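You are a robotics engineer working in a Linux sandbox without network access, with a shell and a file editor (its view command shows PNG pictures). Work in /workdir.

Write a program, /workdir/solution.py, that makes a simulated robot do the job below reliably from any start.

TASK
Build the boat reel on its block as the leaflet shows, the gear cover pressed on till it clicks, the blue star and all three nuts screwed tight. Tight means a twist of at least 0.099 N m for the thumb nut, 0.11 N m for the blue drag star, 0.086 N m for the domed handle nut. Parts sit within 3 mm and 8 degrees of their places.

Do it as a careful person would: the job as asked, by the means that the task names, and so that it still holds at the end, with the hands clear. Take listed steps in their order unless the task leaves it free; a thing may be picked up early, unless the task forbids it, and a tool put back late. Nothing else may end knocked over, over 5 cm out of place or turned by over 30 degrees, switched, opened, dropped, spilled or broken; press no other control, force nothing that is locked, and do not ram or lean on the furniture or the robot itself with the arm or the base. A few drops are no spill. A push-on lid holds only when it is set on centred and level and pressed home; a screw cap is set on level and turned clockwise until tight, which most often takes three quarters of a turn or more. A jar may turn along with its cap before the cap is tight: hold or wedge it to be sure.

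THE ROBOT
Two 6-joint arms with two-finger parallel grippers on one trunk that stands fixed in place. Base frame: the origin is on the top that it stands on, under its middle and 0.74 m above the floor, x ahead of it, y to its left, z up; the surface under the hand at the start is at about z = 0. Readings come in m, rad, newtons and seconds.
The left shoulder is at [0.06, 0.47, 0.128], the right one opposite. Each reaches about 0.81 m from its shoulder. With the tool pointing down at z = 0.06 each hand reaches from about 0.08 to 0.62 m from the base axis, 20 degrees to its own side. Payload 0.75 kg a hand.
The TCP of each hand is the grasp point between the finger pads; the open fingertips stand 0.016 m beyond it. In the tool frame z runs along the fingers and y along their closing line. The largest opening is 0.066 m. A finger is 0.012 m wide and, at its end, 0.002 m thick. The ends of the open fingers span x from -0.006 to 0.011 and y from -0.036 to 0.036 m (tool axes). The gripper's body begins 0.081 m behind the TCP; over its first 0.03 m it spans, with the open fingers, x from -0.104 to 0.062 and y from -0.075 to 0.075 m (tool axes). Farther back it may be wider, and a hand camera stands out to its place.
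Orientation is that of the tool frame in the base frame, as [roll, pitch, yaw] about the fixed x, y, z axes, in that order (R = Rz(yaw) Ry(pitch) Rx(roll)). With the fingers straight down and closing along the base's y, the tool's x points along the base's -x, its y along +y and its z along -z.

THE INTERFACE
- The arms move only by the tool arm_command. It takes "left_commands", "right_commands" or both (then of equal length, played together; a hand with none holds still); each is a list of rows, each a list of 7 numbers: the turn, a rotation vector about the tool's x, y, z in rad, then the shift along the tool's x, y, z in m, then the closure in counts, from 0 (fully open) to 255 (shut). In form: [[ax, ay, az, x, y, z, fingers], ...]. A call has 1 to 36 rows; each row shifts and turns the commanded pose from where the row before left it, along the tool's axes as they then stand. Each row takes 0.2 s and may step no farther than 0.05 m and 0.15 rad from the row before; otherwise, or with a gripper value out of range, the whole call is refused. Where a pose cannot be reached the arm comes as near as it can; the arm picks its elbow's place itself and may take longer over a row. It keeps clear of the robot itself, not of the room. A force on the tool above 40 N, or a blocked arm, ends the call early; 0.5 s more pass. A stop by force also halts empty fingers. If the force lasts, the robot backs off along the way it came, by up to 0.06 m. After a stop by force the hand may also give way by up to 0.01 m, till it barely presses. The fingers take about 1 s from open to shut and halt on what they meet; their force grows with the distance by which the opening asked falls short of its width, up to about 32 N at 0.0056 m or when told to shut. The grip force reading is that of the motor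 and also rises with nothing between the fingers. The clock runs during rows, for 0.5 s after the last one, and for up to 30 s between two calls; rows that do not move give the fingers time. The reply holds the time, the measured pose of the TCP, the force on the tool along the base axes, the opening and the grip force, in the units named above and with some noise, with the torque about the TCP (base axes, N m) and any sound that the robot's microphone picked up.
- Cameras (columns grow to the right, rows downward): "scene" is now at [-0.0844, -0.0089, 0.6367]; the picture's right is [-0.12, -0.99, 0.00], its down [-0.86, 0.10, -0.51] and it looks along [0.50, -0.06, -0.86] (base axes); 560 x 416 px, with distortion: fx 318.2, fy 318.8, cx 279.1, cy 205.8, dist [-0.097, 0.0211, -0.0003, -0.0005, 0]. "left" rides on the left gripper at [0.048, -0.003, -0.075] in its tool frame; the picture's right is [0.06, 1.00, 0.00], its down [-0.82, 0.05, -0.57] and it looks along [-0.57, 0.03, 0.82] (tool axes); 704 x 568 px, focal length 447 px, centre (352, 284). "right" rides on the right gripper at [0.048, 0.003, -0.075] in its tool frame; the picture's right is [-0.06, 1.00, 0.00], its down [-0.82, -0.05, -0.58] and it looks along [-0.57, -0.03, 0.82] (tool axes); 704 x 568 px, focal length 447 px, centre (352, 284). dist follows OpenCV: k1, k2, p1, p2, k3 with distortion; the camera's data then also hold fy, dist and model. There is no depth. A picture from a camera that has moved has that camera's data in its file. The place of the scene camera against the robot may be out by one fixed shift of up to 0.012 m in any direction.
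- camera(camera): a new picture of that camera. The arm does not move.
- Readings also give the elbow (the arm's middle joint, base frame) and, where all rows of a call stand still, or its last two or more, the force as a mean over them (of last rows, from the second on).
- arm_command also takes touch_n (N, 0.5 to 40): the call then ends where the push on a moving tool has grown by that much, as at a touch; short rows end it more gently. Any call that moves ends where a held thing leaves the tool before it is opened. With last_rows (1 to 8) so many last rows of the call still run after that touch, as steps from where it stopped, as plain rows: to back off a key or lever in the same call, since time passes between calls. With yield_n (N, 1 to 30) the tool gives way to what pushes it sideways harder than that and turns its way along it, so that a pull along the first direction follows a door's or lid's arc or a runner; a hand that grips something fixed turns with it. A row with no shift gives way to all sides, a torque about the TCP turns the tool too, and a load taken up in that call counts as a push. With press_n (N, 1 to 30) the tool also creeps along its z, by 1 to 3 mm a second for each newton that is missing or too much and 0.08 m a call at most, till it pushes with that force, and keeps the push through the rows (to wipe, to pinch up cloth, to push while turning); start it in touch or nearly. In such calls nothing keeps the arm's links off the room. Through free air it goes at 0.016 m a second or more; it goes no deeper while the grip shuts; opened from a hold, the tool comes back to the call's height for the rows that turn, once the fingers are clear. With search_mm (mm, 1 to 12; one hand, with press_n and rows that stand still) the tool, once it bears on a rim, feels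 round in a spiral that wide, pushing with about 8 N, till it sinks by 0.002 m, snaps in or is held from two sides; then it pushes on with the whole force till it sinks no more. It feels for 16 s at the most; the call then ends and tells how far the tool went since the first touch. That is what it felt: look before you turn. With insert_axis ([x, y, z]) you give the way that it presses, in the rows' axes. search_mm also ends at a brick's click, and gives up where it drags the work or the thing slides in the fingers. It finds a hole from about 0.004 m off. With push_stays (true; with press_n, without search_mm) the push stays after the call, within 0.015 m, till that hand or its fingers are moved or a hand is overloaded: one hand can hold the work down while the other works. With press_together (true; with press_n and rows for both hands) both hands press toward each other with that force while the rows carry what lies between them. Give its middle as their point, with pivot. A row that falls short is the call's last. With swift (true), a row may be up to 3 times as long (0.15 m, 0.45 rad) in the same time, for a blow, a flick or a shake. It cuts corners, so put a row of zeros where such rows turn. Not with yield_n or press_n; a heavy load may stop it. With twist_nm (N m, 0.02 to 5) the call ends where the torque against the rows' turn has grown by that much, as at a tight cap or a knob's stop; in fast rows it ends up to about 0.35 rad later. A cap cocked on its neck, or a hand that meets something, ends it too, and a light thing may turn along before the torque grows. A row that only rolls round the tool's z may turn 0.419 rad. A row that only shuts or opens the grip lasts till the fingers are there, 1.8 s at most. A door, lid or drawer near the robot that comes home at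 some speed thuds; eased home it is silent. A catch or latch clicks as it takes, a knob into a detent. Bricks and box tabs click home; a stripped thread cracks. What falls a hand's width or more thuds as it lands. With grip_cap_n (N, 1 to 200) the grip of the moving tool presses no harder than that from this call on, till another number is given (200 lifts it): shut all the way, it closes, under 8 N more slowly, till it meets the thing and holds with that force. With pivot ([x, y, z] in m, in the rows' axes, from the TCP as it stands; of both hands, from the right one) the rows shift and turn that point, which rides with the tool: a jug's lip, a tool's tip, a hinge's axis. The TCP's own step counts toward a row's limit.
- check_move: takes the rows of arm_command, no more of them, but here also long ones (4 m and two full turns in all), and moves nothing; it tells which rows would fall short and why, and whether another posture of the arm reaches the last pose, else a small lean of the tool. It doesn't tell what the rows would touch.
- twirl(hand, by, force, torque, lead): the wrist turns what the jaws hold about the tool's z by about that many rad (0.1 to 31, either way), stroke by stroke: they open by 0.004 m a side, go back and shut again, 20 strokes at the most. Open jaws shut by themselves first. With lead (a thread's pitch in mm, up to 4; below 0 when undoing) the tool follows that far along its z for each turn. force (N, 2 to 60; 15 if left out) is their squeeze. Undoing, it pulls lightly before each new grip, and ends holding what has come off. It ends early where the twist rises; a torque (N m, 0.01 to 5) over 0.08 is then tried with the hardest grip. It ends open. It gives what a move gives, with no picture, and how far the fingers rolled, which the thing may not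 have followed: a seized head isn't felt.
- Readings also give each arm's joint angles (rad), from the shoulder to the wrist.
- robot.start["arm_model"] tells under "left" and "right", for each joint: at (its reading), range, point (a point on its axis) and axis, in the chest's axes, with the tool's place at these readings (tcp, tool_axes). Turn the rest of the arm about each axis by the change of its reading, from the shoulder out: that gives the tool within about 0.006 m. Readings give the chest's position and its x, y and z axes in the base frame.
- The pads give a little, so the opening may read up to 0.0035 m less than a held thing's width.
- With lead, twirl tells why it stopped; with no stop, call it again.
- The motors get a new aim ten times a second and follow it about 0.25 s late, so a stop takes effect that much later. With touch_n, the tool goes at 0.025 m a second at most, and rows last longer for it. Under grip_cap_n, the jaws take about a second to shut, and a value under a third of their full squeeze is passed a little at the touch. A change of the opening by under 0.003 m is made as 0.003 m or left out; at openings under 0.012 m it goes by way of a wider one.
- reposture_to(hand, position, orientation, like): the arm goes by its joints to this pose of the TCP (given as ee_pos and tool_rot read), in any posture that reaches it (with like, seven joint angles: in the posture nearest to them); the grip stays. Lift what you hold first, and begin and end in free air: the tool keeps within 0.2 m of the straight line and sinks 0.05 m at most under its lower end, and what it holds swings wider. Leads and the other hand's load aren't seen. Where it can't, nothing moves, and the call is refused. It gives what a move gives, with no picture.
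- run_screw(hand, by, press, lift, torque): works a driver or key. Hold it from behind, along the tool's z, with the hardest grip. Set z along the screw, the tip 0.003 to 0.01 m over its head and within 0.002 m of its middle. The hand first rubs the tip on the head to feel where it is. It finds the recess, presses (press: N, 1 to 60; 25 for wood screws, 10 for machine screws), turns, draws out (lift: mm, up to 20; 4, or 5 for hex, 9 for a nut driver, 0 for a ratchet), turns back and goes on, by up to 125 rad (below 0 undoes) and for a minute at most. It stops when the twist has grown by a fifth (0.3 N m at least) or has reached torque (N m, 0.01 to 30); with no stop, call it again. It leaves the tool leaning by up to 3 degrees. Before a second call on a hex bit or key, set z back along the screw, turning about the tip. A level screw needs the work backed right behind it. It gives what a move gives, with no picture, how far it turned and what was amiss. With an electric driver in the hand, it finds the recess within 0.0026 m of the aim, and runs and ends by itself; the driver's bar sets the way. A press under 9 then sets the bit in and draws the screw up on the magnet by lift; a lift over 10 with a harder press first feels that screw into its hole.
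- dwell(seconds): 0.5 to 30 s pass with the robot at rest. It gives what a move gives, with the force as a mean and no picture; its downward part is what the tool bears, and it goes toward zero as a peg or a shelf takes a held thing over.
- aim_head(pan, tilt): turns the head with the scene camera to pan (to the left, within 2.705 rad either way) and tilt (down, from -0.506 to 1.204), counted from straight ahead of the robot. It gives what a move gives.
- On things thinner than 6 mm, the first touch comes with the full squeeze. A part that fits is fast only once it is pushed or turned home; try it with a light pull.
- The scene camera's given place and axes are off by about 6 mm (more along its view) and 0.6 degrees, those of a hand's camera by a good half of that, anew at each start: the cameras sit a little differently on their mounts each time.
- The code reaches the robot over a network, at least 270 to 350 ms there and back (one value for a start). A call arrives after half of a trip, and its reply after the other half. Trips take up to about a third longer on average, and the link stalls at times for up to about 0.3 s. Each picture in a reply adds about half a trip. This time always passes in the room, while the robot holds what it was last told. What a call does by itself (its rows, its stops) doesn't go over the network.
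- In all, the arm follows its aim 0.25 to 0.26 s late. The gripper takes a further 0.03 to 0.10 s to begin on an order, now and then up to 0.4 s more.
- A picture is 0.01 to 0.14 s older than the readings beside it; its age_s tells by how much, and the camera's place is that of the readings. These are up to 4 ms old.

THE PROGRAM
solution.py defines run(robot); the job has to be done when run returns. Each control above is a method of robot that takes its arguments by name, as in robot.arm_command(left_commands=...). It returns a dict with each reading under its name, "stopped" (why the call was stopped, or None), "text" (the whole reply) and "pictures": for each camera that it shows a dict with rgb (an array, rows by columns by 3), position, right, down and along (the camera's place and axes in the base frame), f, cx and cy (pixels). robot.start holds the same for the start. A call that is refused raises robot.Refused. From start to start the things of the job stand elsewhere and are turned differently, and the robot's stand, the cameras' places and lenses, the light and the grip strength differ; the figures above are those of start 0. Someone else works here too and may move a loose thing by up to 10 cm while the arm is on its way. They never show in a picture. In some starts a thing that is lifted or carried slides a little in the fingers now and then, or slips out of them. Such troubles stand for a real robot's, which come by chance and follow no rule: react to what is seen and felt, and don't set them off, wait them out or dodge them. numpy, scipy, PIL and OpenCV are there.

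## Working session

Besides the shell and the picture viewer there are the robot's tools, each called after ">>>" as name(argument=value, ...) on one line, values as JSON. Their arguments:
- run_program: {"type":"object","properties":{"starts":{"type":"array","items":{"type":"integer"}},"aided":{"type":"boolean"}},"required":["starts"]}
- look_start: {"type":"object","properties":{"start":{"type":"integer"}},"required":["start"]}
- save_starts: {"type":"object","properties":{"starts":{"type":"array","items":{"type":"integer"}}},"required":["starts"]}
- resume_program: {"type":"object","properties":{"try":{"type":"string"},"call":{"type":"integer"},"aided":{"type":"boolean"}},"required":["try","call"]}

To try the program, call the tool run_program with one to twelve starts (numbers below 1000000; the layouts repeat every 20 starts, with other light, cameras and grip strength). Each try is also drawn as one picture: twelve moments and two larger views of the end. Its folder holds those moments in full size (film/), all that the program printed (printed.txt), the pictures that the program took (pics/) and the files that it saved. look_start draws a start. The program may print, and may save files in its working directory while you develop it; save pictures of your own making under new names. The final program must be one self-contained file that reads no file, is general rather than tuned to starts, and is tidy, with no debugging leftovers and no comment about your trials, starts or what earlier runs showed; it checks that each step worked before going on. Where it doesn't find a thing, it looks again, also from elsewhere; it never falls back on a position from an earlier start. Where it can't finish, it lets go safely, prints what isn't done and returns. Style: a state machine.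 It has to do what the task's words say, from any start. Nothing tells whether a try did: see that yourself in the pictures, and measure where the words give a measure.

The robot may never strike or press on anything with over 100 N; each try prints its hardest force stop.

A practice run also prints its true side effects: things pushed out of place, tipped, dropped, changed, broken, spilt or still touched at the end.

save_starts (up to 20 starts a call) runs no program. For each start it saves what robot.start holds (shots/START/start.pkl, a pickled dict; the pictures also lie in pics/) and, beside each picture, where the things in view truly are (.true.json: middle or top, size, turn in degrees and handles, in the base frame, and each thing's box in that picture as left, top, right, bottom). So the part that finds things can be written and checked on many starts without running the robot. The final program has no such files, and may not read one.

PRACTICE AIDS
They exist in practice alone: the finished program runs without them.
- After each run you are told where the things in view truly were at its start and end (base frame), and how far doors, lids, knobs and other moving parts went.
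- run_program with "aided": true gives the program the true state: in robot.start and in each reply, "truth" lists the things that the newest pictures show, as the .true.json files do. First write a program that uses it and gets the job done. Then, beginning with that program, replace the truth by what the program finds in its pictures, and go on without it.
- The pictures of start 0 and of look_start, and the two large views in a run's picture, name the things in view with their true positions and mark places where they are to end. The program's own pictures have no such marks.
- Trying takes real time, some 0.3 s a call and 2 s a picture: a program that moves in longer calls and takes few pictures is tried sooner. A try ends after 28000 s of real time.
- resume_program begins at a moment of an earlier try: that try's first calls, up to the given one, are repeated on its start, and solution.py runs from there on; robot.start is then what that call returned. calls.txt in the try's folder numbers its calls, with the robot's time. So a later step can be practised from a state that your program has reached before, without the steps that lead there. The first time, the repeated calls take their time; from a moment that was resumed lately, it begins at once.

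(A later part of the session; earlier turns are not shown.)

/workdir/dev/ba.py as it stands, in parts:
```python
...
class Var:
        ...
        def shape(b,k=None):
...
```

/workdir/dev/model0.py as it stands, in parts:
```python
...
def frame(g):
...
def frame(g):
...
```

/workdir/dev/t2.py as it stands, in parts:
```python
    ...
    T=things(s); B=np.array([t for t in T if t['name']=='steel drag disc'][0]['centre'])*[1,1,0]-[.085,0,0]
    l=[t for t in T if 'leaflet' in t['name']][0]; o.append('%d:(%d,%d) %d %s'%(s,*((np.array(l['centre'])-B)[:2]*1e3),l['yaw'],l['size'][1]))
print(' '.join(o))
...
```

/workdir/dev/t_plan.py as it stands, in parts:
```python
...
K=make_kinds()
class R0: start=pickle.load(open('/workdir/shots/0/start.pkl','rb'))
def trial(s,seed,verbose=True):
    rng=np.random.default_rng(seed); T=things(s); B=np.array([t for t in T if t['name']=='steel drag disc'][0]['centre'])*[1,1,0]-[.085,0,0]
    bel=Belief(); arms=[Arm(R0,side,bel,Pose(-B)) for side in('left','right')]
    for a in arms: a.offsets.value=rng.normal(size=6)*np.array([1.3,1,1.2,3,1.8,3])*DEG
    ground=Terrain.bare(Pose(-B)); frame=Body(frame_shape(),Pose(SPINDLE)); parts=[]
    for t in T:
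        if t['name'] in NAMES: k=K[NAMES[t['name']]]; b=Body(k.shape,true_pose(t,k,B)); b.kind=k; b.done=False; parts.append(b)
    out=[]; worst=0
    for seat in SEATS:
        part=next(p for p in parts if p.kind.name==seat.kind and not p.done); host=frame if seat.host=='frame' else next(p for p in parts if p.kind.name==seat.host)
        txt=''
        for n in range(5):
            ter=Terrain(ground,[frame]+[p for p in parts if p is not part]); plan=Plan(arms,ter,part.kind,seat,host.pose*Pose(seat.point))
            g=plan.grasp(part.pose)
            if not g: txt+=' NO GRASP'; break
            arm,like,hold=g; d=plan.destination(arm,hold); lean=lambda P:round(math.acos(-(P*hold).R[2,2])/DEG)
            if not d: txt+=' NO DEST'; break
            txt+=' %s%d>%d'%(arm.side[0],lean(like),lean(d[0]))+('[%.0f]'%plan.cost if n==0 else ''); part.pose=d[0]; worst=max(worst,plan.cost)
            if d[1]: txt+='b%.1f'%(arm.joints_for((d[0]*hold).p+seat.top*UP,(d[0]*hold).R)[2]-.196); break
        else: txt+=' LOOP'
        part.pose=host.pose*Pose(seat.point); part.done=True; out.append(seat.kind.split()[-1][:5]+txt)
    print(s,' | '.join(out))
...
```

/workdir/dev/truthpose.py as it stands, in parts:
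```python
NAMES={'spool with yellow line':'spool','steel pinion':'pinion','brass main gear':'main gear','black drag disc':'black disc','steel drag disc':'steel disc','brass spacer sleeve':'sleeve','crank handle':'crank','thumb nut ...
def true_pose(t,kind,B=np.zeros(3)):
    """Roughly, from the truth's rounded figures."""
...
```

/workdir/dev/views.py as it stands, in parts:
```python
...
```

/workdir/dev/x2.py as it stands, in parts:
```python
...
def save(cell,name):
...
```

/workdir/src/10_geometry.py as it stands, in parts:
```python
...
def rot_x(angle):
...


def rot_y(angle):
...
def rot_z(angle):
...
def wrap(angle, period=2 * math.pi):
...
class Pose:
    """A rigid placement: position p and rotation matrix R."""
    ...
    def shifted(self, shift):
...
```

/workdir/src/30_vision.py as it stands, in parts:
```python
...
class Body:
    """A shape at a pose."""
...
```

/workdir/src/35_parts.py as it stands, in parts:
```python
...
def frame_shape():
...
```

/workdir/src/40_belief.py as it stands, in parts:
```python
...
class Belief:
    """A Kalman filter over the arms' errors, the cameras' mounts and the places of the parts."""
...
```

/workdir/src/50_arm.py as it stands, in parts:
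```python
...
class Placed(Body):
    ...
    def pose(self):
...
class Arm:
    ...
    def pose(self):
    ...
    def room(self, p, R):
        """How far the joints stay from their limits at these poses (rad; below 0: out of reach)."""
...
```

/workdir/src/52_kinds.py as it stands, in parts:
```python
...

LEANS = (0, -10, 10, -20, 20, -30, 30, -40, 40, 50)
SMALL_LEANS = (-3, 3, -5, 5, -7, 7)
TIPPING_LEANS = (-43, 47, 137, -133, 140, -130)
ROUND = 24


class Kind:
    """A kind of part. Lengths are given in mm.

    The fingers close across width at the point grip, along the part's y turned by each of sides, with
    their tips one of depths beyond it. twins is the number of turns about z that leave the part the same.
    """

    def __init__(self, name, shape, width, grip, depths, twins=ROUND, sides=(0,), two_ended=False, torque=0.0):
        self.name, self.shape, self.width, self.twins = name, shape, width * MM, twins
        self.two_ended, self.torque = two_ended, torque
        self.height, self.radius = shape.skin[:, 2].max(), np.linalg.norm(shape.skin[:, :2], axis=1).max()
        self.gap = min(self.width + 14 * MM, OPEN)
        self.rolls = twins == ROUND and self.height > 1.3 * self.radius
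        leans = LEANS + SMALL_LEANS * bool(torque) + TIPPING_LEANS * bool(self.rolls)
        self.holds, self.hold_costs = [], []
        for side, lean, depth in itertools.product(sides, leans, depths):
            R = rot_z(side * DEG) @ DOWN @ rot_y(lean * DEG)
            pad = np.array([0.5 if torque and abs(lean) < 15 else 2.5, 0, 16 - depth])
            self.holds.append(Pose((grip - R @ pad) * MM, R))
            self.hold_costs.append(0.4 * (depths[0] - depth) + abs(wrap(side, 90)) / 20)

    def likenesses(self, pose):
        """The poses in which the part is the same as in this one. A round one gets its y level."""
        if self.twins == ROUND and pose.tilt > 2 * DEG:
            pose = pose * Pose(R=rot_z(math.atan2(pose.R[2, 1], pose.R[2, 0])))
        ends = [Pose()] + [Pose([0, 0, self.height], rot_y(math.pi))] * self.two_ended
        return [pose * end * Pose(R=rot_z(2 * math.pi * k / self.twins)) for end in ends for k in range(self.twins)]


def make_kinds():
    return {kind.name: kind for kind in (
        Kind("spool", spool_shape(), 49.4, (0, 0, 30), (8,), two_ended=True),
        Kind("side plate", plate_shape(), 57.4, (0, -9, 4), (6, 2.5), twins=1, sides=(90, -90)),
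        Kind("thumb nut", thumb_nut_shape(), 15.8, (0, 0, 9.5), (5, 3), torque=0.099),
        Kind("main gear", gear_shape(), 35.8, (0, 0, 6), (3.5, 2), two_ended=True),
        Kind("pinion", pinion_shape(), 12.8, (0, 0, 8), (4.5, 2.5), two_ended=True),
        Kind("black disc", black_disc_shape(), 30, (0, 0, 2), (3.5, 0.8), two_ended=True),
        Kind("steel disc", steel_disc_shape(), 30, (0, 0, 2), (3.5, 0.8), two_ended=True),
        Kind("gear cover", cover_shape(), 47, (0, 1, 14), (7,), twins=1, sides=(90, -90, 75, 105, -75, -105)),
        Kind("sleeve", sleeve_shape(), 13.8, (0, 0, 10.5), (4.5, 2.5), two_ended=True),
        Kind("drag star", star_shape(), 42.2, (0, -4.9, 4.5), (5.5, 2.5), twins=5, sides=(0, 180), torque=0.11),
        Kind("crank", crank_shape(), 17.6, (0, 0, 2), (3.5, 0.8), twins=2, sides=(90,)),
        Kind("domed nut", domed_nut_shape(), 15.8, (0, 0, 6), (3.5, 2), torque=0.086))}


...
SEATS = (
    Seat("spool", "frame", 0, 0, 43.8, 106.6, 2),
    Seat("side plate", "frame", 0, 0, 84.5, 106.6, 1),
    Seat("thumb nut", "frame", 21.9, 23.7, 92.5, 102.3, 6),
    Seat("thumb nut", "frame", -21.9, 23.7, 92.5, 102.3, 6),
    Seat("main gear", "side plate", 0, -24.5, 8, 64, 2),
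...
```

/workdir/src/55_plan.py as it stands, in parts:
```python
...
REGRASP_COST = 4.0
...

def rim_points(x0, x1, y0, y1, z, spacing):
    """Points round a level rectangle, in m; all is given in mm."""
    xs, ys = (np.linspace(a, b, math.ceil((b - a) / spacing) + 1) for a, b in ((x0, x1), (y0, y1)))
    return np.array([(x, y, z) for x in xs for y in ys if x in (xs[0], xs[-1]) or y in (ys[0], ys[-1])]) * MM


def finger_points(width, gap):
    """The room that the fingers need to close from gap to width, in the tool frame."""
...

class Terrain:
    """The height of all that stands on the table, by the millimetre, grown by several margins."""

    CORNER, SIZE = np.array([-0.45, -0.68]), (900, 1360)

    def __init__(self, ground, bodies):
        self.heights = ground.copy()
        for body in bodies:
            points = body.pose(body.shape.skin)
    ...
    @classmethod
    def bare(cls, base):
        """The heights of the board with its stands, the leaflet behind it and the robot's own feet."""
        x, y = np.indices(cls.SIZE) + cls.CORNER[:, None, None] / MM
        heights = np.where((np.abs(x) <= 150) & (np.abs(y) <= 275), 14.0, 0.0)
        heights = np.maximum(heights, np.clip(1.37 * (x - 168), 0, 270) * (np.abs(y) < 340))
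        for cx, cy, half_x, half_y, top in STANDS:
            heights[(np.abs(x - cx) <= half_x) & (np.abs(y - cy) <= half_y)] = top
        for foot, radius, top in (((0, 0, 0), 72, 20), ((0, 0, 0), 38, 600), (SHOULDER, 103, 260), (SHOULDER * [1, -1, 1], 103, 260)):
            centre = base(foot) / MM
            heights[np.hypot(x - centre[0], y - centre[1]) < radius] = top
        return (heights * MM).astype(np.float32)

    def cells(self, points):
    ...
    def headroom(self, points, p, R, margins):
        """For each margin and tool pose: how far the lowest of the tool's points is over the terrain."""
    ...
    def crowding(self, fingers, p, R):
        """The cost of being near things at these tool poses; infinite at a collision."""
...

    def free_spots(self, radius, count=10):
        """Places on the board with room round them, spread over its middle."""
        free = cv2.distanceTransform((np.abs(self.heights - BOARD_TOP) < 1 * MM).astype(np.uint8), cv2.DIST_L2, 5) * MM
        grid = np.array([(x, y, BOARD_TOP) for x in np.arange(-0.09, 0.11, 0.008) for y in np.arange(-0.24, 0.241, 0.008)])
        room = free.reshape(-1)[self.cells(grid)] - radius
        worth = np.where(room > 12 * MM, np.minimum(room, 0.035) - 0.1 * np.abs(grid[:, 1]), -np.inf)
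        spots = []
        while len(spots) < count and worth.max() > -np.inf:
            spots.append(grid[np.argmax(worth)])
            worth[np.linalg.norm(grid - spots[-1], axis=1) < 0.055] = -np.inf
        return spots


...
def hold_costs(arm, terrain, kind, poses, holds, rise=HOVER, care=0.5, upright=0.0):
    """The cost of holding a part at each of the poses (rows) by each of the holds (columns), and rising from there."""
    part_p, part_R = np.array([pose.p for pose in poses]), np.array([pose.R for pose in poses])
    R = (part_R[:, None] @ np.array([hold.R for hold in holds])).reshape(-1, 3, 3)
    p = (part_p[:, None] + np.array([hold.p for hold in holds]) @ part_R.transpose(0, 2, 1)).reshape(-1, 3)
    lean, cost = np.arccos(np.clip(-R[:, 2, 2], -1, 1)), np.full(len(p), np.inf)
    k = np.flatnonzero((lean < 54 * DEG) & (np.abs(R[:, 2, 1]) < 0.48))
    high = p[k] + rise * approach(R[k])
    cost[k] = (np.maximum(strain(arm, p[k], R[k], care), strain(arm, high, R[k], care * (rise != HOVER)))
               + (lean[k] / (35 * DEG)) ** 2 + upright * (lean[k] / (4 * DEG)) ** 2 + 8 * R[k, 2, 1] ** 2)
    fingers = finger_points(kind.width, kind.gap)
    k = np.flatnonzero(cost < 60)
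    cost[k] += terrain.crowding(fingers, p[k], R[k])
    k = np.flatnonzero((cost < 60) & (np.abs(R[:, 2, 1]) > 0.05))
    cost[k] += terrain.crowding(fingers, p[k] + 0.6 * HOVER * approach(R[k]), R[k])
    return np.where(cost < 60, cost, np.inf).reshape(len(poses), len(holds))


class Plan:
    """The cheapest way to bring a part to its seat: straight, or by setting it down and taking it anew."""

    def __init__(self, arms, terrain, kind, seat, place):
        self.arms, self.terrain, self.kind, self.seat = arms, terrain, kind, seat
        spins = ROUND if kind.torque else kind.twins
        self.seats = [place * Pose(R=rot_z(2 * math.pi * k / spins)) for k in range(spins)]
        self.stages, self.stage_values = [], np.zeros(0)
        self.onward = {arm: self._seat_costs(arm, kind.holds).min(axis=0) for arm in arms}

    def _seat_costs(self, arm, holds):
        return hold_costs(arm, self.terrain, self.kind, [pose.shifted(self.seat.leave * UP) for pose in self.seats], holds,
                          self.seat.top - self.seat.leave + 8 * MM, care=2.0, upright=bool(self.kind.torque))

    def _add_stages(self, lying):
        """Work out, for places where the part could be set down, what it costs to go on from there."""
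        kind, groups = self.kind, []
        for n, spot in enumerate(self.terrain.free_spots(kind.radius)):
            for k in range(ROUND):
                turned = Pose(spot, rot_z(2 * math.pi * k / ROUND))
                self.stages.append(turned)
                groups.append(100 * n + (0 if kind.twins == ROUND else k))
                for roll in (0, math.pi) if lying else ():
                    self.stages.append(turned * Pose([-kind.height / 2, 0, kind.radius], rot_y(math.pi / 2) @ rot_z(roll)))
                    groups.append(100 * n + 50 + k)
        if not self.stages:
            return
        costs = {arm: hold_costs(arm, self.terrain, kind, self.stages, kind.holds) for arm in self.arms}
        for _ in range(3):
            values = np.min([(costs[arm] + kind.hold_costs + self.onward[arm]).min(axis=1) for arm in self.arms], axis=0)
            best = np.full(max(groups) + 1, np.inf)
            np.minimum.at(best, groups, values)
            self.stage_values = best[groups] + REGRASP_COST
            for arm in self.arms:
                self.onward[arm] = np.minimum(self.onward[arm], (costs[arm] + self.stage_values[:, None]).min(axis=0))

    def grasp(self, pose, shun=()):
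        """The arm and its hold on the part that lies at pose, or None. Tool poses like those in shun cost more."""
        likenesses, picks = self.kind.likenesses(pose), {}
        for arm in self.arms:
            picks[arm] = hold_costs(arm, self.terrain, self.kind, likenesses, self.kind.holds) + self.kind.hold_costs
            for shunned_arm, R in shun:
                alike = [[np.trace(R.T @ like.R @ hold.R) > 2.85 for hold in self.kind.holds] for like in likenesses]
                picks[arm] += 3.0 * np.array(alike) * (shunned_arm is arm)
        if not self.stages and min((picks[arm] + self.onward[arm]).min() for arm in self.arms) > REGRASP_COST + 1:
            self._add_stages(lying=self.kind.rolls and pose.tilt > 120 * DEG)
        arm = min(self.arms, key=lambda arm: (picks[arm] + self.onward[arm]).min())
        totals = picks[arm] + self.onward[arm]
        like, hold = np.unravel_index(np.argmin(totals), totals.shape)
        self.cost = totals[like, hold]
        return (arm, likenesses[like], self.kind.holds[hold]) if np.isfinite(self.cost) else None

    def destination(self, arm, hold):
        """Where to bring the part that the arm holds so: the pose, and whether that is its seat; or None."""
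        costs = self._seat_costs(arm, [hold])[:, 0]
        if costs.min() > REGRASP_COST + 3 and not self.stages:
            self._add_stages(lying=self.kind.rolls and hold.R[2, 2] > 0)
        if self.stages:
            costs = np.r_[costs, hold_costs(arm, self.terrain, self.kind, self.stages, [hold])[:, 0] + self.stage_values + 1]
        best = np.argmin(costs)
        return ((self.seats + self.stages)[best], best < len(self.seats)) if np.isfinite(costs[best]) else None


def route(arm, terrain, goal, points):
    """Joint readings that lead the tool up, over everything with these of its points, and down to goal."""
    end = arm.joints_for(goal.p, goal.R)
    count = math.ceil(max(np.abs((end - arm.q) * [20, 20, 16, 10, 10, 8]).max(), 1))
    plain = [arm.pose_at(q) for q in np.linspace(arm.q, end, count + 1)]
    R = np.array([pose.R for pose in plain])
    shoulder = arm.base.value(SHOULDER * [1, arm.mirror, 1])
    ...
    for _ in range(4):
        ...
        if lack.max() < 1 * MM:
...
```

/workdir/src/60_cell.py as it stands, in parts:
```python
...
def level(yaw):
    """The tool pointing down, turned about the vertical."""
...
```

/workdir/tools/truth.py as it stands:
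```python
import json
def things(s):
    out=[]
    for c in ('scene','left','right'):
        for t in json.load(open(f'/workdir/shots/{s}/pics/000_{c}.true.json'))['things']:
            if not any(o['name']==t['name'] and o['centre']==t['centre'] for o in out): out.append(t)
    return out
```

View /workdir/pics/m.png

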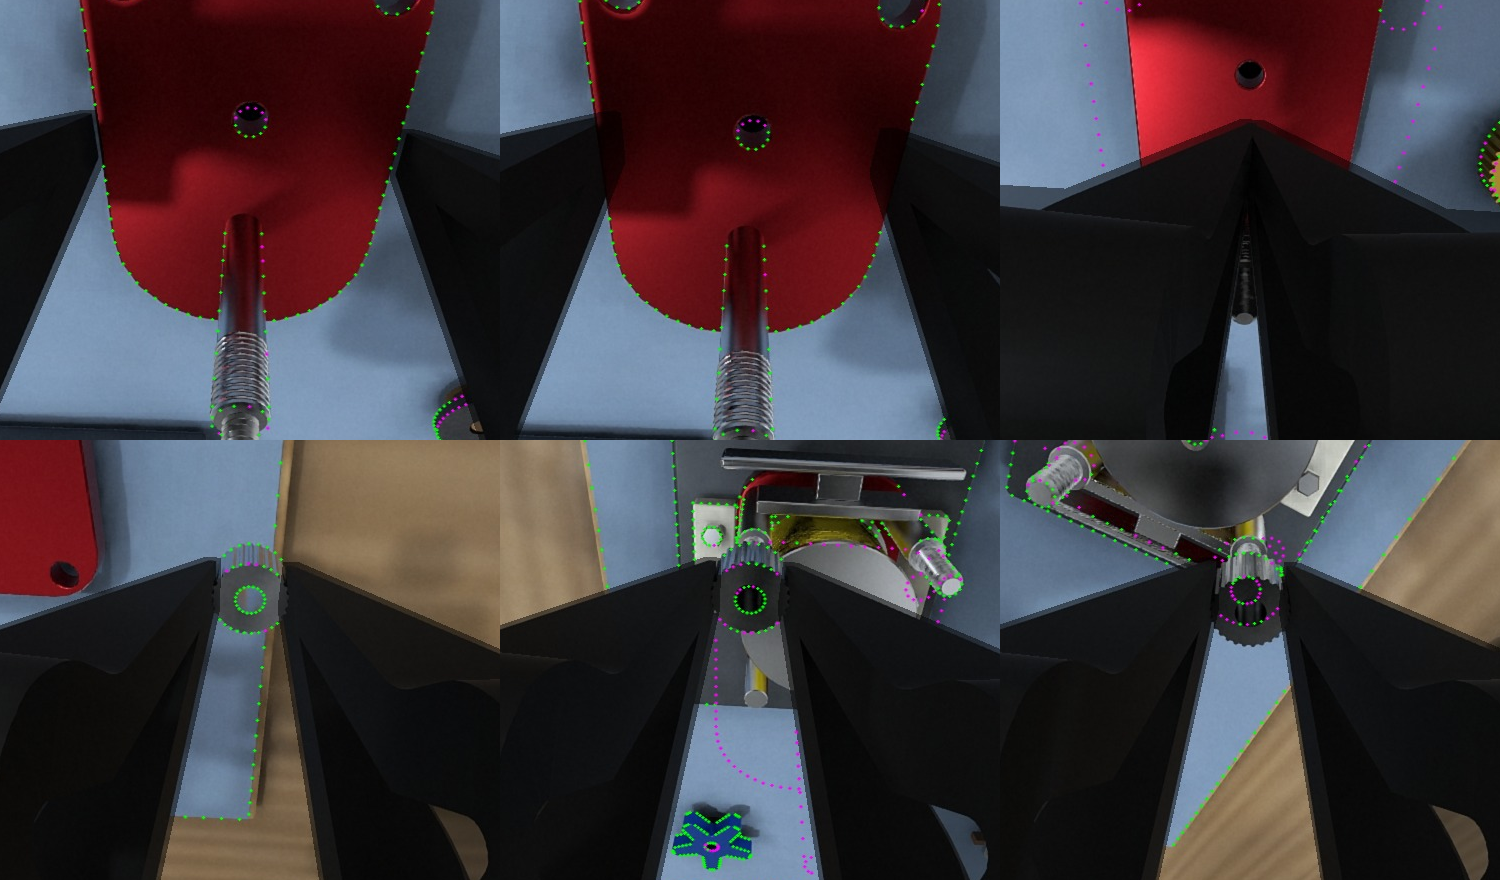

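```bash
cd /workdir; sed -i "s/    l=\[t for t in T if 'leaflet' in t\['name'\]\]\[0\]; o.append/    for l in [t for t in T if 'leaflet' in t['name']]: o.append/" dev/t2.py; python dev/t2.py && python -c "
from PIL import Image
i=Image.open('/workdir/pics/m.png'); i.resize((1056,852)).save('/workdir/pics/m.png')"
```

```text
0:(270,17) -88 0.193 1:(274,-1) -88 0.193 2:(282,16) -89 0.193 3:(278,-56) -93 0.193 5:(271,-52) -91 0.193 6:(270,-51) -90 0.193 7:(278,56) -94 0.193 8:(280,-3) -89 0.193 9:(285,-61) -92 0.193 10:(270,-25) -88 0.193 11:(287,44) -89 0.193 12:(281,-61) -87 0.193 13:(289,-17) -91 0.193 15:(283,-67) -88 0.193 16:(288,34) -90 0.193 17:(284,22) -91 0.193 18:(280,0) -90 0.193 19:(270,-6) -90 0.193
```

View /workdir/pics/m.png

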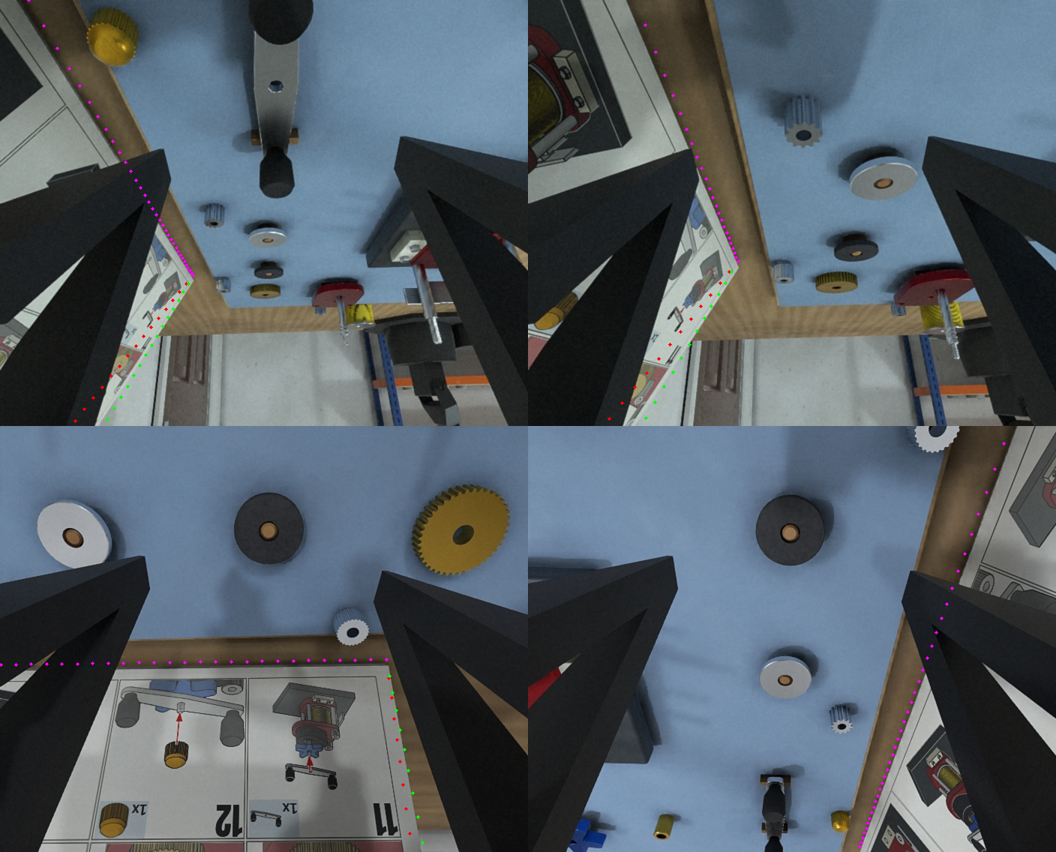

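```bash
cd /workdir; python - <<'E'
s=open('src/52_kinds.py').read()
s=s.replace('''TIPPING_LEANS = (-43, 47, 137, -133, 140, -130)
''','''TIPPING_LEANS = (-43, 47, 137, -133, *range(60, 320, 10))
''')
s=s.replace('''        self.gap = min(self.width + 14 * MM, OPEN)
''','')
s=s.replace('''            self.hold_costs.append(0.4 * (depths[0] - depth) + abs(wrap(side, 90)) / 20)
''','''            self.hold_costs.append(0.5 * (depths[0] - depth) + abs(wrap(side, 90)) / 20)
        for side, lean in itertools.product((1, -1), (0, -20, 20, -40, 40)) if self.rolls else ():
            R = rot_z(lean * DEG) @ np.array([[0, 0, 1], [side, 0, 0], [0, side, 0]])
            self.holds.append(Pose(self.height / 2 * UP - R @ [2.5 * MM, 0, 12.5 * MM], R))
            self.hold_costs.append(1.0)
        self.fingers = finger_points(self.width, min(max(self.width, self.height * self.rolls) + 6 * MM, OPEN))

    def width_in(self, hold):
        return self.height if abs(hold.R[2, 1]) > 0.7 else self.width
''')
s=s.replace("(5, 3), torque=0.099","(5, 3, 0), torque=0.099").replace("(0, 0, 8), (4.5, 2.5)","(0, 0, 8), (4.5, 2.5, 0)").replace("(0, 1, 14), (7,)","(0, 1, 16), (8, 4, 0)").replace("(0, 0, 10.5), (4.5, 2.5)","(0, 0, 10.5), (4.5, 2.5, 0)").replace("(0, 0, 30), (8,)","(0, 0, 32), (10, 6)")
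open('src/52_kinds.py','w').write(s)
s=open('src/55_plan.py').read()
s=s.replace("    fingers = finger_points(kind.width, kind.gap)\n","").replace("terrain.crowding(fingers,","terrain.crowding(kind.fingers,")
s=s.replace('''    def bare(cls, base):
        """The heights of the board with its stands, the leaflet behind it and the robot's own feet."""''','''    def bare(cls, base, leaflet):
        """The heights of the board with its stands, the leaflet behind it and the robot's own feet."""''')
s=s.replace("np.clip(1.37 * (x - 168), 0, 270) * (np.abs(y) < 340))","np.clip(1.95 * behind, 0, 270) * (np.abs(y) < 300))")
s=s.replace("        heights = np.maximum(heights, np.clip(1.95","        behind = leaflet.R[0, 0] * (x - leaflet.p[0] / MM) + leaflet.R[1, 0] * (y - leaflet.p[1] / MM)\n        heights = np.maximum(heights, np.clip(1.95")
a=s.index("    def _add_stages"); b=s.index("        if not self.stages:\n            return")
s=s[:a]+'''    def _add_stages(self, tipped):
        """Work out, for places where the part could be set down, what it costs to go on from there."""
        kind, groups = self.kind, []
        for n, spot in enumerate(self.terrain.free_spots(kind.radius)):
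            for k in range(12):
                turned = Pose(spot, rot_z(k * 30 * DEG))
                ways = [(Pose(), 0 if kind.twins == ROUND else k)]
                if tipped and kind.rolls:
                    lying = Pose([-kind.height / 2, 0, kind.radius], rot_y(math.pi / 2))
                    ways += [(lying, 20 + k), (lying * Pose(R=rot_z(math.pi)), 20 + k)]
                    ways += [(Pose(kind.height * UP, rot_y(math.pi)), 40)] * (kind.name == "thumb nut")
                self.stages += [turned * way for way, _ in ways]
                groups += [50 * n + group for _, group in ways]
'''+s[b:]
s=s.replace("self._add_stages(lying=self.kind.rolls and pose.tilt > 120 * DEG)","self._add_stages(tipped=pose.tilt > 60 * DEG)").replace("self._add_stages(lying=self.kind.rolls and hold.R[2, 2] > 0)","self._add_stages(tipped=hold.R[2, 2] > -0.6)").replace("count=10)","count=8)")
open('src/55_plan.py','w').write(s)
s=open('dev/t_plan.py').read()
s=s.replace("ground=Terrain.bare(Pose(-B));","l=([t for t in T if 'leaflet' in t['name']]+[dict(centre=B+[.289,0,0],yaw=-90)])[0]; ground=Terrain.bare(Pose(-B),Pose(np.array(l['centre'])-B-[.0965,0,0],rot_z((l['yaw']+90)*DEG)));")
s=s.replace("out.append(seat.kind.split()[-1][:5]+txt)","out+=[seat.kind.split()[0][:5]+txt]*(txt.count('>')!=1 or plan.cost>4.5)")
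open('dev/t_plan.py','w').write(s)
E
(python dev/t_plan.py "range(0,10)" 0 > /tmp/a.txt &  python dev/t_plan.py "range(10,20)" 0 > /tmp/b.txt; wait); cat /tmp/a.txt /tmp/b.txt
```

```text
Traceback (most recent call last):
  File "/workdir/dev/t_plan.py", line 30, in <module>
    for s in eval(sys.argv[1]): trial(s,s+int(sys.argv[2]))
                                ~~~~~^^^^^^^^^^^^^^^^^^^^^^
  File "/workdir/dev/t_plan.py", line 27, in trial
    part.pose=host.pose*Pose(seat.point); part.done=True; out+=[seat.kind.split()[0][:5]+txt]*(txt.count('>')!=1 or plan.cost>4.5)
                                                               ~~~~~~~~~~~~~~~~~~~~~~~~~~~~~~^^~~~~~~~~~~~~~~~~~~~~~~~~~~~~~~~~~~~
TypeError: can't multiply sequence by non-int of type 'numpy.bool'
Traceback (most recent call last):
  File "/workdir/dev/t_plan.py", line 30, in <module>
    for s in eval(sys.argv[1]): trial(s,s+int(sys.argv[2]))
                                ~~~~~^^^^^^^^^^^^^^^^^^^^^^
  File "/workdir/dev/t_plan.py", line 27, in trial
    part.pose=host.pose*Pose(seat.point); part.done=True; out+=[seat.kind.split()[0][:5]+txt]*(txt.count('>')!=1 or plan.cost>4.5)
                                                               ~~~~~~~~~~~~~~~~~~~~~~~~~~~~~~^^~~~~~~~~~~~~~~~~~~~~~~~~~~~~~~~~~~~
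TypeError: can't multiply sequence by non-int of type 'numpy.bool'
```

```bash
cd /workdir; sed -i "s/\*(txt.count/*bool(txt.count/" dev/t_plan.py; (python dev/t_plan.py "range(0,10)" 0 > /tmp/a.txt &  python dev/t_plan.py "range(10,20)" 0 > /tmp/b.txt; wait); cat /tmp/a.txt /tmp/b.txt
```

```text
0 
1 thumb l40>50[10] l0>0b1.3
2 spool l2>20[5]b1.3 | gear r0>0[5]b0.9
3 thumb r30>30[6] l0>0b1.1 | thumb l50>40[19] l40>50 l0>0b1.2 | domed NO GRASP
4 spool l20>20[5]b1.3 | thumb l43>47[34] l0>0 l40>50 l7>7b1.2 | domed NO GRASP
5 
6 thumb NO GRASP | gear r26>40[6] l0>0b1.1
7 thumb l10>10[7]b1.2 | sleev r18>10[13] l40>50b1.8
8 thumb NO GRASP | drag r5>5[5]b0.8 | domed r7>7[6]b0.9
9 
17.150134086608887
10 thumb l50>40[10] l0>0b1.4
11 spool l20>20[5] r10>10b1.2 | gear r20>20[6] r10>10b1.2 | domed r10>10[6] r0>0b1.1
12 thumb l0>0[16] l40>50 l0>0b1.1
13 sleev NO GRASP | domed r20>20[5] r0>0b1.1
14 thumb l20>20[5] l0>0b1.4
15 spool l0>0[5] r20>20b1.4 | thumb l20>20[6] l0>0b1.1 | thumb l10>10[14]b1.2 | gear r10>10[7] r10>10b1.3
16 spool l20>20[5] r10>10b1.3
17 thumb l5>5[5]b0.9
18 thumb l30>30[5] l0>0b1.1 | domed r3>3[8]b1.1
19 thumb l0>0[13] l43>47 l0>0b1.0
16.68000316619873
```

```bash
cd /workdir; cat > dev/t3.py <<'E'
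import sys; sys.argv=['','[]','0']
exec(open('/workdir/dev/t_plan.py').read())
def diag(s,name,near):
    T=things(s); B=np.array([t for t in T if t['name']=='steel drag disc'][0]['centre'])*[1,1,0]-[.085,0,0]
    bel=Belief(); arms=[Arm(R0,side,bel,Pose(-B)) for side in('left','right')]
    l=([t for t in T if 'leaflet' in t['name']]+[dict(centre=B+[.289,0,0],yaw=-90)])[0]; ground=Terrain.bare(Pose(-B),Pose(np.array(l['centre'])-B-[.0965,0,0],rot_z((l['yaw']+90)*DEG)))
    parts=[(K[NAMES[t['name']]],true_pose(t,K[NAMES[t['name']]],B)) for t in T if t['name'] in NAMES]
    kind,pose=min([p for p in parts if p[0].name==name],key=lambda p:np.linalg.norm((p[1].p+B)[:2]*1e3-near))
    ter=Terrain(ground,[Body(frame_shape(),Pose(SPINDLE))]+[Body(k.shape,p) for k,p in parts if p is not pose])
    print(s,name,(pose.p*1e3),pose.R[:,2])
    for arm in arms:
        G=[l*h for l in kind.likenesses(pose) for h in kind.holds]; p=np.array([g.p for g in G]);R=np.array([g.R for g in G])
        k=np.flatnonzero((-R[:,2,2]>math.cos(54*DEG))&(abs(R[:,2,1])<.48)); p,R=p[k],R[k]
        k=np.flatnonzero((arm.room(p,R)>.004)&(arm.room(p+HOVER*UP,R)>.004)); p,R=p[k],R[k]
        if not len(k): continue
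        f=ter.headroom(kind.fingers,p,R,(1,))[0]; h=ter.headroom(HAND_POINTS,p,R,(6,))[0]
        print('  ',arm.side,'reach',len(k),'fingers ok',(f>.0009).sum(),'hand ok',(h>.004).sum(),'both',((f>.0009)&(h>.004)).sum())
        for i in np.argsort(-np.minimum(f,h-.003))[:3]:
            W=Pose(p[i],R[i])(HAND_POINTS); j=(W[:,2]-ter.grown[6].reshape(-1)[ter.cells(W)]).argmin()
            print('     z',R[i][:,2],'x',R[i][:,0],'f %.1f h %.1f'%(f[i]*1e3,h[i]*1e3),'hand pt',HAND_POINTS[j]*1e3,'at',(W[j]+B)*1e3)
diag(3,'domed nut',[93,-78]); diag(4,'domed nut',[91,-26]); diag(6,'thumb nut',[80,319]); diag(8,'thumb nut',[59,273]); diag(13,'sleeve',[397,-97])
E
python dev/t3.py
```

```text
0.00010323524475097656
3 domed nut [-147.  -78.   14.] [0. 0. 1.]
   left reach 56 fingers ok 13 hand ok 0 both 0
     z [-0.5  -0.03 -0.87] x [-0.86 -0.05  0.5 ] f 1.7 h -7.0 hand pt [-28.  45. -70.] at [158.96 -29.48  77.5 ]
     z [-0.5  -0.03 -0.87] x [-0.86 -0.05  0.5 ] f 0.4 h -8.3 hand pt [-28.  45. -70.] at [158.22 -29.52  76.2 ]
     z [-0.48 -0.15 -0.87] x [-0.82 -0.27  0.5 ] f 1.7 h -19.3 hand pt [-78.67  22.   -85.  ] at [200.13 -20.06  65.15]
   right reach 139 fingers ok 52 hand ok 49 both 27
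     z [-0.25  0.23 -0.94] x [-0.7   0.63  0.34] f 2.4 h 18.4 hand pt [ 14.  75. -70.] at [156.5  -34.26 102.87]
     z [-0.3   0.16 -0.94] x [-0.84  0.43  0.34] f 2.4 h 8.8 hand pt [-14.  75. -70.] at [166.46 -31.26  93.29]
     z [-0.34 -0.02 -0.94] x [-0.94 -0.05  0.34] f 2.4 h 27.5 hand pt [-28.  45. -95.] at [156.5  -29.61 111.99]
4 domed nut [-149.  -26.   14.] [0. 0. 1.]
   left reach 86 fingers ok 21 hand ok 0 both 0
     z [-0.38 -0.33 -0.87] x [-0.65 -0.57  0.5 ] f 1.7 h -11.8 hand pt [-28.    -7.33 -85.  ] at [153.1   18.27  90.49]
     z [-0.38 -0.33 -0.87] x [-0.65 -0.57  0.5 ] f 0.4 h -13.1 hand pt [-28.    -7.33 -85.  ] at [152.54  17.78  89.19]
     z [-0.69  0.24 -0.68] x [-0.64  0.22  0.73] f -5.7 h -20.0 hand pt [-14.  75. -95.] at [201.43  15.3   82.27]
   right reach 112 fingers ok 31 hand ok 8 both 3
     z [-0.28  0.58 -0.77] x [-0.34  0.69  0.64] f 1.2 h 13.4 hand pt [-104.  -22.  -85.] at [ 134.89 -166.17   27.38]
     z [-0.28  0.58 -0.77] x [ 0.34 -0.69 -0.64] f 1.2 h 19.5 hand pt [-28. -60. -70.] at [158.35 -27.23 103.95]
     z [-0.3   0.61 -0.73] x [ 0.32 -0.66 -0.68] f 1.1 h 17.7 hand pt [-28. -60. -70.] at [160.26 -31.14 102.23]
6 thumb nut [-152.5   269.26    7.  ] [-1.   -0.03  0.  ]
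   left reach 69 fingers ok 1 hand ok 3 both 0
     z [-0.65  0.18 -0.74] x [ 0.76  0.19 -0.62] f -7.5 h 11.6 hand pt [ 62.  20. -66.] at [177.13 296.7   25.56]
     z [-0.69  0.17 -0.71] x [ 0.72  0.2  -0.66] f -8.2 h 6.6 hand pt [ 62.  20. -66.] at [178.23 298.08  20.55]
     z [-0.77  0.14 -0.62] x [ 0.64  0.22 -0.74] f -9.8 h -5.3 hand pt [ 62.  20. -66.] at [179.74 301.31   8.71]
8 thumb nut [-181.   223.    15.5] [ 0. -0. -1.]
   left reach 146 fingers ok 42 hand ok 82 both 35
     z [-0.33 -0.09 -0.94] x [-0.91 -0.24  0.34] f 4.3 h 50.5 hand pt [-104.  -22.  -85.] at [194.73 286.59  64.48]
     z [-0.34 -0.   -0.94] x [-0.94 -0.    0.34] f 4.3 h 50.5 hand pt [-104.  -22.  -85.] at [193.62 251.    64.48]
     z [-0.3   0.17 -0.94] x [-0.81  0.47  0.34] f 4.3 h 50.5 hand pt [-104.  -22.  -85.] at [164.59 186.64  64.48]
13 sleeve [157. -97.   0.] [0. 0. 1.]
   left reach 340 fingers ok 0 hand ok 115 both 0
     z [ 0.64 -0.04 -0.77] x [-0.76  0.05 -0.64] f -4.9 h -1.6 hand pt [ 49. -20. -66.] at [ 307.49 -110.79   43.43]
     z [ 0.64 -0.04 -0.77] x [ 0.76 -0.05  0.64] f -5.2 h 5.4 hand pt [-104.  -22.  -85.] at [252.39 -64.83  19.41]
     z [ 0.07 -0.34 -0.94] x [ 0.18 -0.92  0.34] f -5.2 h 13.2 hand pt [ 28. -75. -70.] at [469.58 -77.34 100.04]
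   right reach 1399 fingers ok 2 hand ok 443 both 0
     z [ 0.  0. -1.] x [ 0.95 -0.33  0.  ] f -3.5 h 24.5 hand pt [ 62. -20. -66.] at [459.77 -97.46  92.5 ]
     z [ 0.  0. -1.] x [-0.07 -1.    0.  ] f -3.5 h 2.0 hand pt [-28. -75. -70.] at [473.94 -71.81  96.5 ]
     z [ 0.  0. -1.] x [0.98 0.19 0.  ] f -3.5 h 26.1 hand pt [ 62.  20. -66.] at [ 459.22 -105.28   92.5 ]
```

```bash
cd /workdir; python - <<'E'
s=open('src/52_kinds.py').read()
a=s.index("LEANS = (0"); b=s.index("def make_kinds")
s=s[:a]+'''LEANS = (0, -10, 10, -20, 20, -30, 30, -40, 40, 50)
SMALL_LEANS = (-3, 3, -5, 5, -7, 7)
TIPPING_LEANS = (-43, 47, -50, 90, -90, 130, 137, 140, -130, -133, -140, 180)
ROUND = 24


def rim_points(x0, x1, y0, y1, z, spacing):
    """Points round a level rectangle, in m; all is given in mm."""
    xs, ys = (np.linspace(a, b, math.ceil((b - a) / spacing) + 1) for a, b in ((x0, x1), (y0, y1)))
    return np.array([(x, y, z) for x in xs for y in ys if x in (xs[0], xs[-1]) or y in (ys[0], ys[-1])]) * MM


def finger_points(width, gap):
    """The room that the fingers need to close from gap to width, in the tool frame."""
    one = np.vstack([rim_points(-2.6 - 0.358 * back, 7.6 + 0.2 * back, width * 500, gap * 500 + 2 + 0.447 * back,
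                                16 - back, 5 + back / 5) for back in (0, 3, 7, 12, 18, 25, 33, 43, 55, 70)])
    return np.vstack([one, one * [1, -1, 1]])


HAND_POINTS = np.vstack(
    [rim_points(-28, 28, -75, 75, z, 15) for z in (-70, -95)] + [rim_points(-9, 9, -60, 60, -70, 15)]
    + [rim_points(-104, -28, -22, 22, z, 15) for z in (-85, -112, -140)]
    + [rim_points(36, 62, -20, 20, z, 14) for z in (-66, -100)]
    + [rim_points(-35, 35, -35, 35, z, 24) for z in (-130, -165, -200, -235)])


class Hold(Pose):
    """The tool's pose in a part's axes, with the width between the fingers and a cost for being insecure."""

    def __init__(self, point, R, pad, width, cost):
        super().__init__((np.array(point) - R @ pad) * MM, R)
        self.width, self.cost = width, cost


class Kind:
    """A kind of part. Lengths are given in mm.

    The fingers close across width at the point grip, along the part's y turned by each of sides, with
    their tips depth beyond it, or least at need. twins is the number of turns about z that leave the
    part the same.
    """

    def __init__(self, name, shape, width, grip, depth, least, twins=ROUND, sides=(0,), two_ended=False, torque=0.0):
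        self.name, self.shape, self.width, self.twins = name, shape, width * MM, twins
        self.grip, self.depth, self.least, self.sides = np.array(grip, float), depth, least, sides
        self.two_ended, self.torque = two_ended, torque
        self.height, self.radius = shape.skin[:, 2].max(), np.linalg.norm(shape.skin[:, :2], axis=1).max()
        self.rolls = twins == ROUND and self.height > 1.3 * self.radius
        self.fingers = finger_points(self.width, min(max(self.width, self.height * self.rolls) + 6 * MM, OPEN))
        leans = LEANS + SMALL_LEANS * bool(torque) + TIPPING_LEANS * bool(self.rolls)
        self.holds = [self._hold(side, lean, short) for side in sides for lean in leans for short in (0, 2)]

    def _hold(self, side, lean, short, aside=0.0, higher=0.0, spin=0.0):
        R = rot_z((side + spin) * DEG) @ DOWN @ rot_y(lean * DEG)
        middle = 0.5 if self.torque and abs(lean) < 15 else 2.5
        cost = 0.4 * short + 0.15 * aside ** 2 + 0.1 * higher ** 2 + abs(wrap(side, 90)) / 20
        return Hold(self.grip + higher * UP, R, [middle + aside, 0, 16 - self.depth + short], self.width, cost)

    def odd_holds(self, count=500):
        """Less usual holds, for a part in a tight spot: off the middle, shallow, or by its ends."""
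        rng, holds = np.random.default_rng(0), []
        for k in range(count):
            lean = rng.uniform(-180, 180) if self.rolls and k % 2 else rng.uniform(-45, 52)
            lying = 50 < abs(lean) < 130
            holds.append(self._hold(rng.choice(self.sides), lean, rng.uniform(0, self.depth - self.least), rng.uniform(-3, 3),
                                    rng.uniform(-3, 3) * lying, rng.uniform(-7.5, 7.5) * (self.twins == ROUND)))
            if self.rolls and k % 5 == 0:
                side, aside = rng.choice([1, -1]), rng.uniform(-3, 3)
                R = rot_z(rng.uniform(-0.8, 0.8)) @ np.array([[0, 0, 1], [side, 0, 0], [0, side, 0]]) @ rot_x(0)
                holds.append(Hold(self.height * 500 * UP, R, [2.5 + aside, 0, rng.uniform(11, 14)], self.height, 1 + 0.15 * aside ** 2))
        return holds

    def likenesses(self, pose):
        """The poses in which the part is the same as in this one. A round one gets its y level."""
        if self.twins == ROUND and pose.tilt > 2 * DEG:
            pose = pose * Pose(R=rot_z(math.atan2(pose.R[2, 1], pose.R[2, 0])))
        ends = [Pose()] + [Pose([0, 0, self.height], rot_y(math.pi))] * self.two_ended
        return [pose * end * Pose(R=rot_z(2 * math.pi * k / self.twins)) for end in ends for k in range(self.twins)]


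'''.replace(" @ rot_x(0)","")+s[b:]
for a,b in (("(10, 6)","10, 5"),("(6, 2.5)","6, 2"),("(5, 3, 0)","5, 0"),("(3.5, 2), two","3.5, 0.5, two"),("(4.5, 2.5, 0)","4.5, 0"),("(3.5, 0.8)","3.5, 0.5"),("(8, 4, 0)","8, -1"),("(5.5, 2.5)","5.5, 2"),("(3.5, 2), torque","3.5, 0.5, torque")): s=s.replace(a,b)
open('src/52_kinds.py','w').write(s)
s=open('src/55_plan.py').read()
s=s[:s.index("def rim_points")]+s[s.index("class Terrain"):]
s=s.replace("103, 260","95, 260")
a=s.index("class Plan:"); b=s.index("def route(")
s=s[:a]+'''class Plan:
    """The cheapest way to bring a part to its seat: straight, or by setting it down and taking it anew."""

    def __init__(self, arms, terrain, kind, seat, place, straight=True):
        self.arms, self.terrain, self.kind, self.seat, self.straight = arms, terrain, kind, seat, straight
        spins = ROUND if kind.torque else kind.twins
        self.seats = [place * Pose(R=rot_z(2 * math.pi * k / spins)) for k in range(spins)]
        self.stages, self.stage_values = [], np.zeros(0)

    def _seat_costs(self, arm, holds):
        return hold_costs(arm, self.terrain, self.kind, [pose.shifted(self.seat.leave * UP) for pose in self.seats], holds,
                          self.seat.top - self.seat.leave + 8 * MM, care=2.0, upright=bool(self.kind.torque))

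    def _onward(self, arm, holds):
        """The cost of the rest of the way, for each seat and stage (rows) and each hold (columns)."""
        costs = self._seat_costs(arm, holds) + (0 if self.straight else np.inf)
        if not self.stages:
            return costs
        return np.vstack([costs, hold_costs(arm, self.terrain, self.kind, self.stages, holds) + self.stage_values[:, None]])

    def _add_stages(self, tipped):
        """Work out, for places where the part could be set down, what it costs to go on from there."""
        kind, groups = self.kind, []
        for n, spot in enumerate(self.terrain.free_spots(kind.radius)):
            for k in range(12):
                ways = [(Pose(), 0 if kind.twins == ROUND else k)]
                if tipped and kind.rolls:
                    lying = Pose([-kind.height / 2, 0, kind.radius], rot_y(math.pi / 2))
                    ways += [(lying, 20 + k), (lying * Pose(R=rot_z(math.pi)), 20 + k)]
                    ways += [(Pose(kind.height * UP, rot_y(math.pi)), 40)] * (kind.name == "thumb nut")
                self.stages += [Pose(spot, rot_z(k * 30 * DEG)) * way for way, _ in ways]
                groups += [50 * n + group for _, group in ways]
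        if not self.stages:
            return
        costs = [hold_costs(arm, self.terrain, kind, self.stages, kind.holds) for arm in self.arms]
        onward = [self._seat_costs(arm, kind.holds).min(axis=0) for arm in self.arms]
        own = np.array([hold.cost for hold in kind.holds])
        for _ in range(4):
            best = np.full(max(groups) + 1, np.inf)
            for cost, rest in zip(costs, onward):
                np.minimum.at(best, groups, (cost + own + rest).min(axis=1))
            self.stage_values = best[groups] + REGRASP_COST
            onward = [np.minimum(rest, (cost + self.stage_values[:, None]).min(axis=0)) for cost, rest in zip(costs, onward)]

    def _best_grasp(self, likenesses, holds, shun):
        options = [(np.inf, None)]
        for arm in self.arms:
            picks = hold_costs(arm, self.terrain, self.kind, likenesses, holds) + [hold.cost for hold in holds]
            for R in (R for shunned_arm, R in shun if shunned_arm is arm):
                alike = np.einsum("lij,hij->lh", [like.R.T @ R for like in likenesses], [hold.R for hold in holds]) > 2.85
                picks += 4.0 * alike
            usable = [k for k in np.argsort(picks.min(axis=0))[:80] if np.isfinite(picks[:, k].min())]
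            if usable:
                totals = picks[:, usable].min(axis=0) + self._onward(arm, [holds[k] for k in usable]).min(axis=0)
                k = usable[np.argmin(totals)]
                options.append((totals.min(), (arm, likenesses[np.argmin(picks[:, k])], holds[k], picks[:, k].min())))
        return min(options, key=lambda option: option[0])

    def grasp(self, pose, shun=()):
        """The arm, a likeness of the part's pose and the hold on that; or None. Tool poses like those in shun cost more."""
        likenesses = self.kind.likenesses(pose)
        self.cost, best = self._best_grasp(likenesses, self.kind.holds, shun)
        if self.cost > REGRASP_COST + 1:
            self._add_stages(tipped=pose.tilt > 60 * DEG)
            self.cost, best = self._best_grasp(likenesses, self.kind.holds, shun)
        if best is None or best[3] > 5:
            self.cost, best = min((self.cost, best), self._best_grasp(likenesses, self.kind.odd_holds(), shun),
                                  key=lambda option: option[0])
        return best and best[:3]

    def destination(self, arm, hold):
        """Where to bring the part that the arm holds so: the pose, and whether that is its seat; or None."""
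        costs = self._onward(arm, [hold])[:, 0]
        if costs.min() > REGRASP_COST + 3 and not self.stages:
            self._add_stages(tipped=hold.R[2, 2] > -0.6)
            costs = self._onward(arm, [hold])[:, 0]
        best = np.argmin(costs)
        return ((self.seats + self.stages)[best], best < len(self.seats)) if np.isfinite(costs[best]) else None


'''+s[b:]
open('src/55_plan.py','w').write(s)
s=open('dev/t_plan.py').read()
s=s.replace("    out=[]; worst=0\n",'''    out=[]; worst=0
    place=lambda seat:Pose(SPINDLE)*Pose([0,0,.0845*(seat.host!='frame')])*Pose(seat.point)
    built=[Body(K[seat.kind].shape,place(seat)) for seat in SEATS]
    for part in parts:
        if np.linalg.norm((part.pose.p-SPINDLE)[:2])<.15 and part.kind.rolls or part.kind.name=='gear cover':
            n=[seat.kind for seat in SEATS].index(part.kind.name); rest=[frame]+[p for p in parts if p is not part]
            late=Plan(arms,Terrain(ground,rest+built[:n]),part.kind,SEATS[n],place(SEATS[n])); late.grasp(part.pose)
            if late.cost>8:
                now=Plan(arms,Terrain(ground,rest),part.kind,SEATS[n],place(SEATS[n]),False); g=now.grasp(part.pose)
                if now.cost<late.cost-1: part.pose=now.destination(g[0],g[2])[0]; out.append('EARLY %s %.0f/%.0f'%(part.kind.name,now.cost,late.cost))
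''').replace("plan.cost>4.5","plan.cost>6")
open('dev/t_plan.py','w').write(s)
E
(python dev/t_plan.py "range(0,10)" 0 > /tmp/a.txt &  python dev/t_plan.py "range(10,20)" 0 > /tmp/b.txt; wait); cat /tmp/a.txt /tmp/b.txt
```

```text
0 
1 thumb l40>50[10] l0>0b1.3
2 
3 EARLY domed nut 8/13 | thumb r30>30[6] l0>0b1.1 | thumb l53>37[21] l40>50 l0>0b1.2
4 EARLY domed nut 12/inf | thumb NO GRASP
5 
6 thumb NO GRASP | gear r26>40[6] l0>0b1.1
7 thumb l10>10[7] l5>5b1.2 | sleev r8>8[15] l43>47b1.3
8 thumb NO GRASP
9 
14.657132625579834
10 thumb l50>40[10] l0>0b1.4
11 gear r20>20[5] r10>10b1.2 | domed r10>10[6] r0>0b1.1
12 thumb l0>0[16] l40>50 l0>0b1.1
13 sleev r3>3[7]b1.1 | domed r10>10[4] r0>0b1.1
14 thumb l20>20[5] l0>0b1.4
15 thumb l20>20[6] l0>0b1.1 | thumb l13>13[14]b1.2
16 spool l20>20[5] r10>10b1.3
17 
18 thumb l30>30[5] l0>0b1.1
19 thumb l0>0[13] l43>47 l0>0b1.0
15.95163869857788
```

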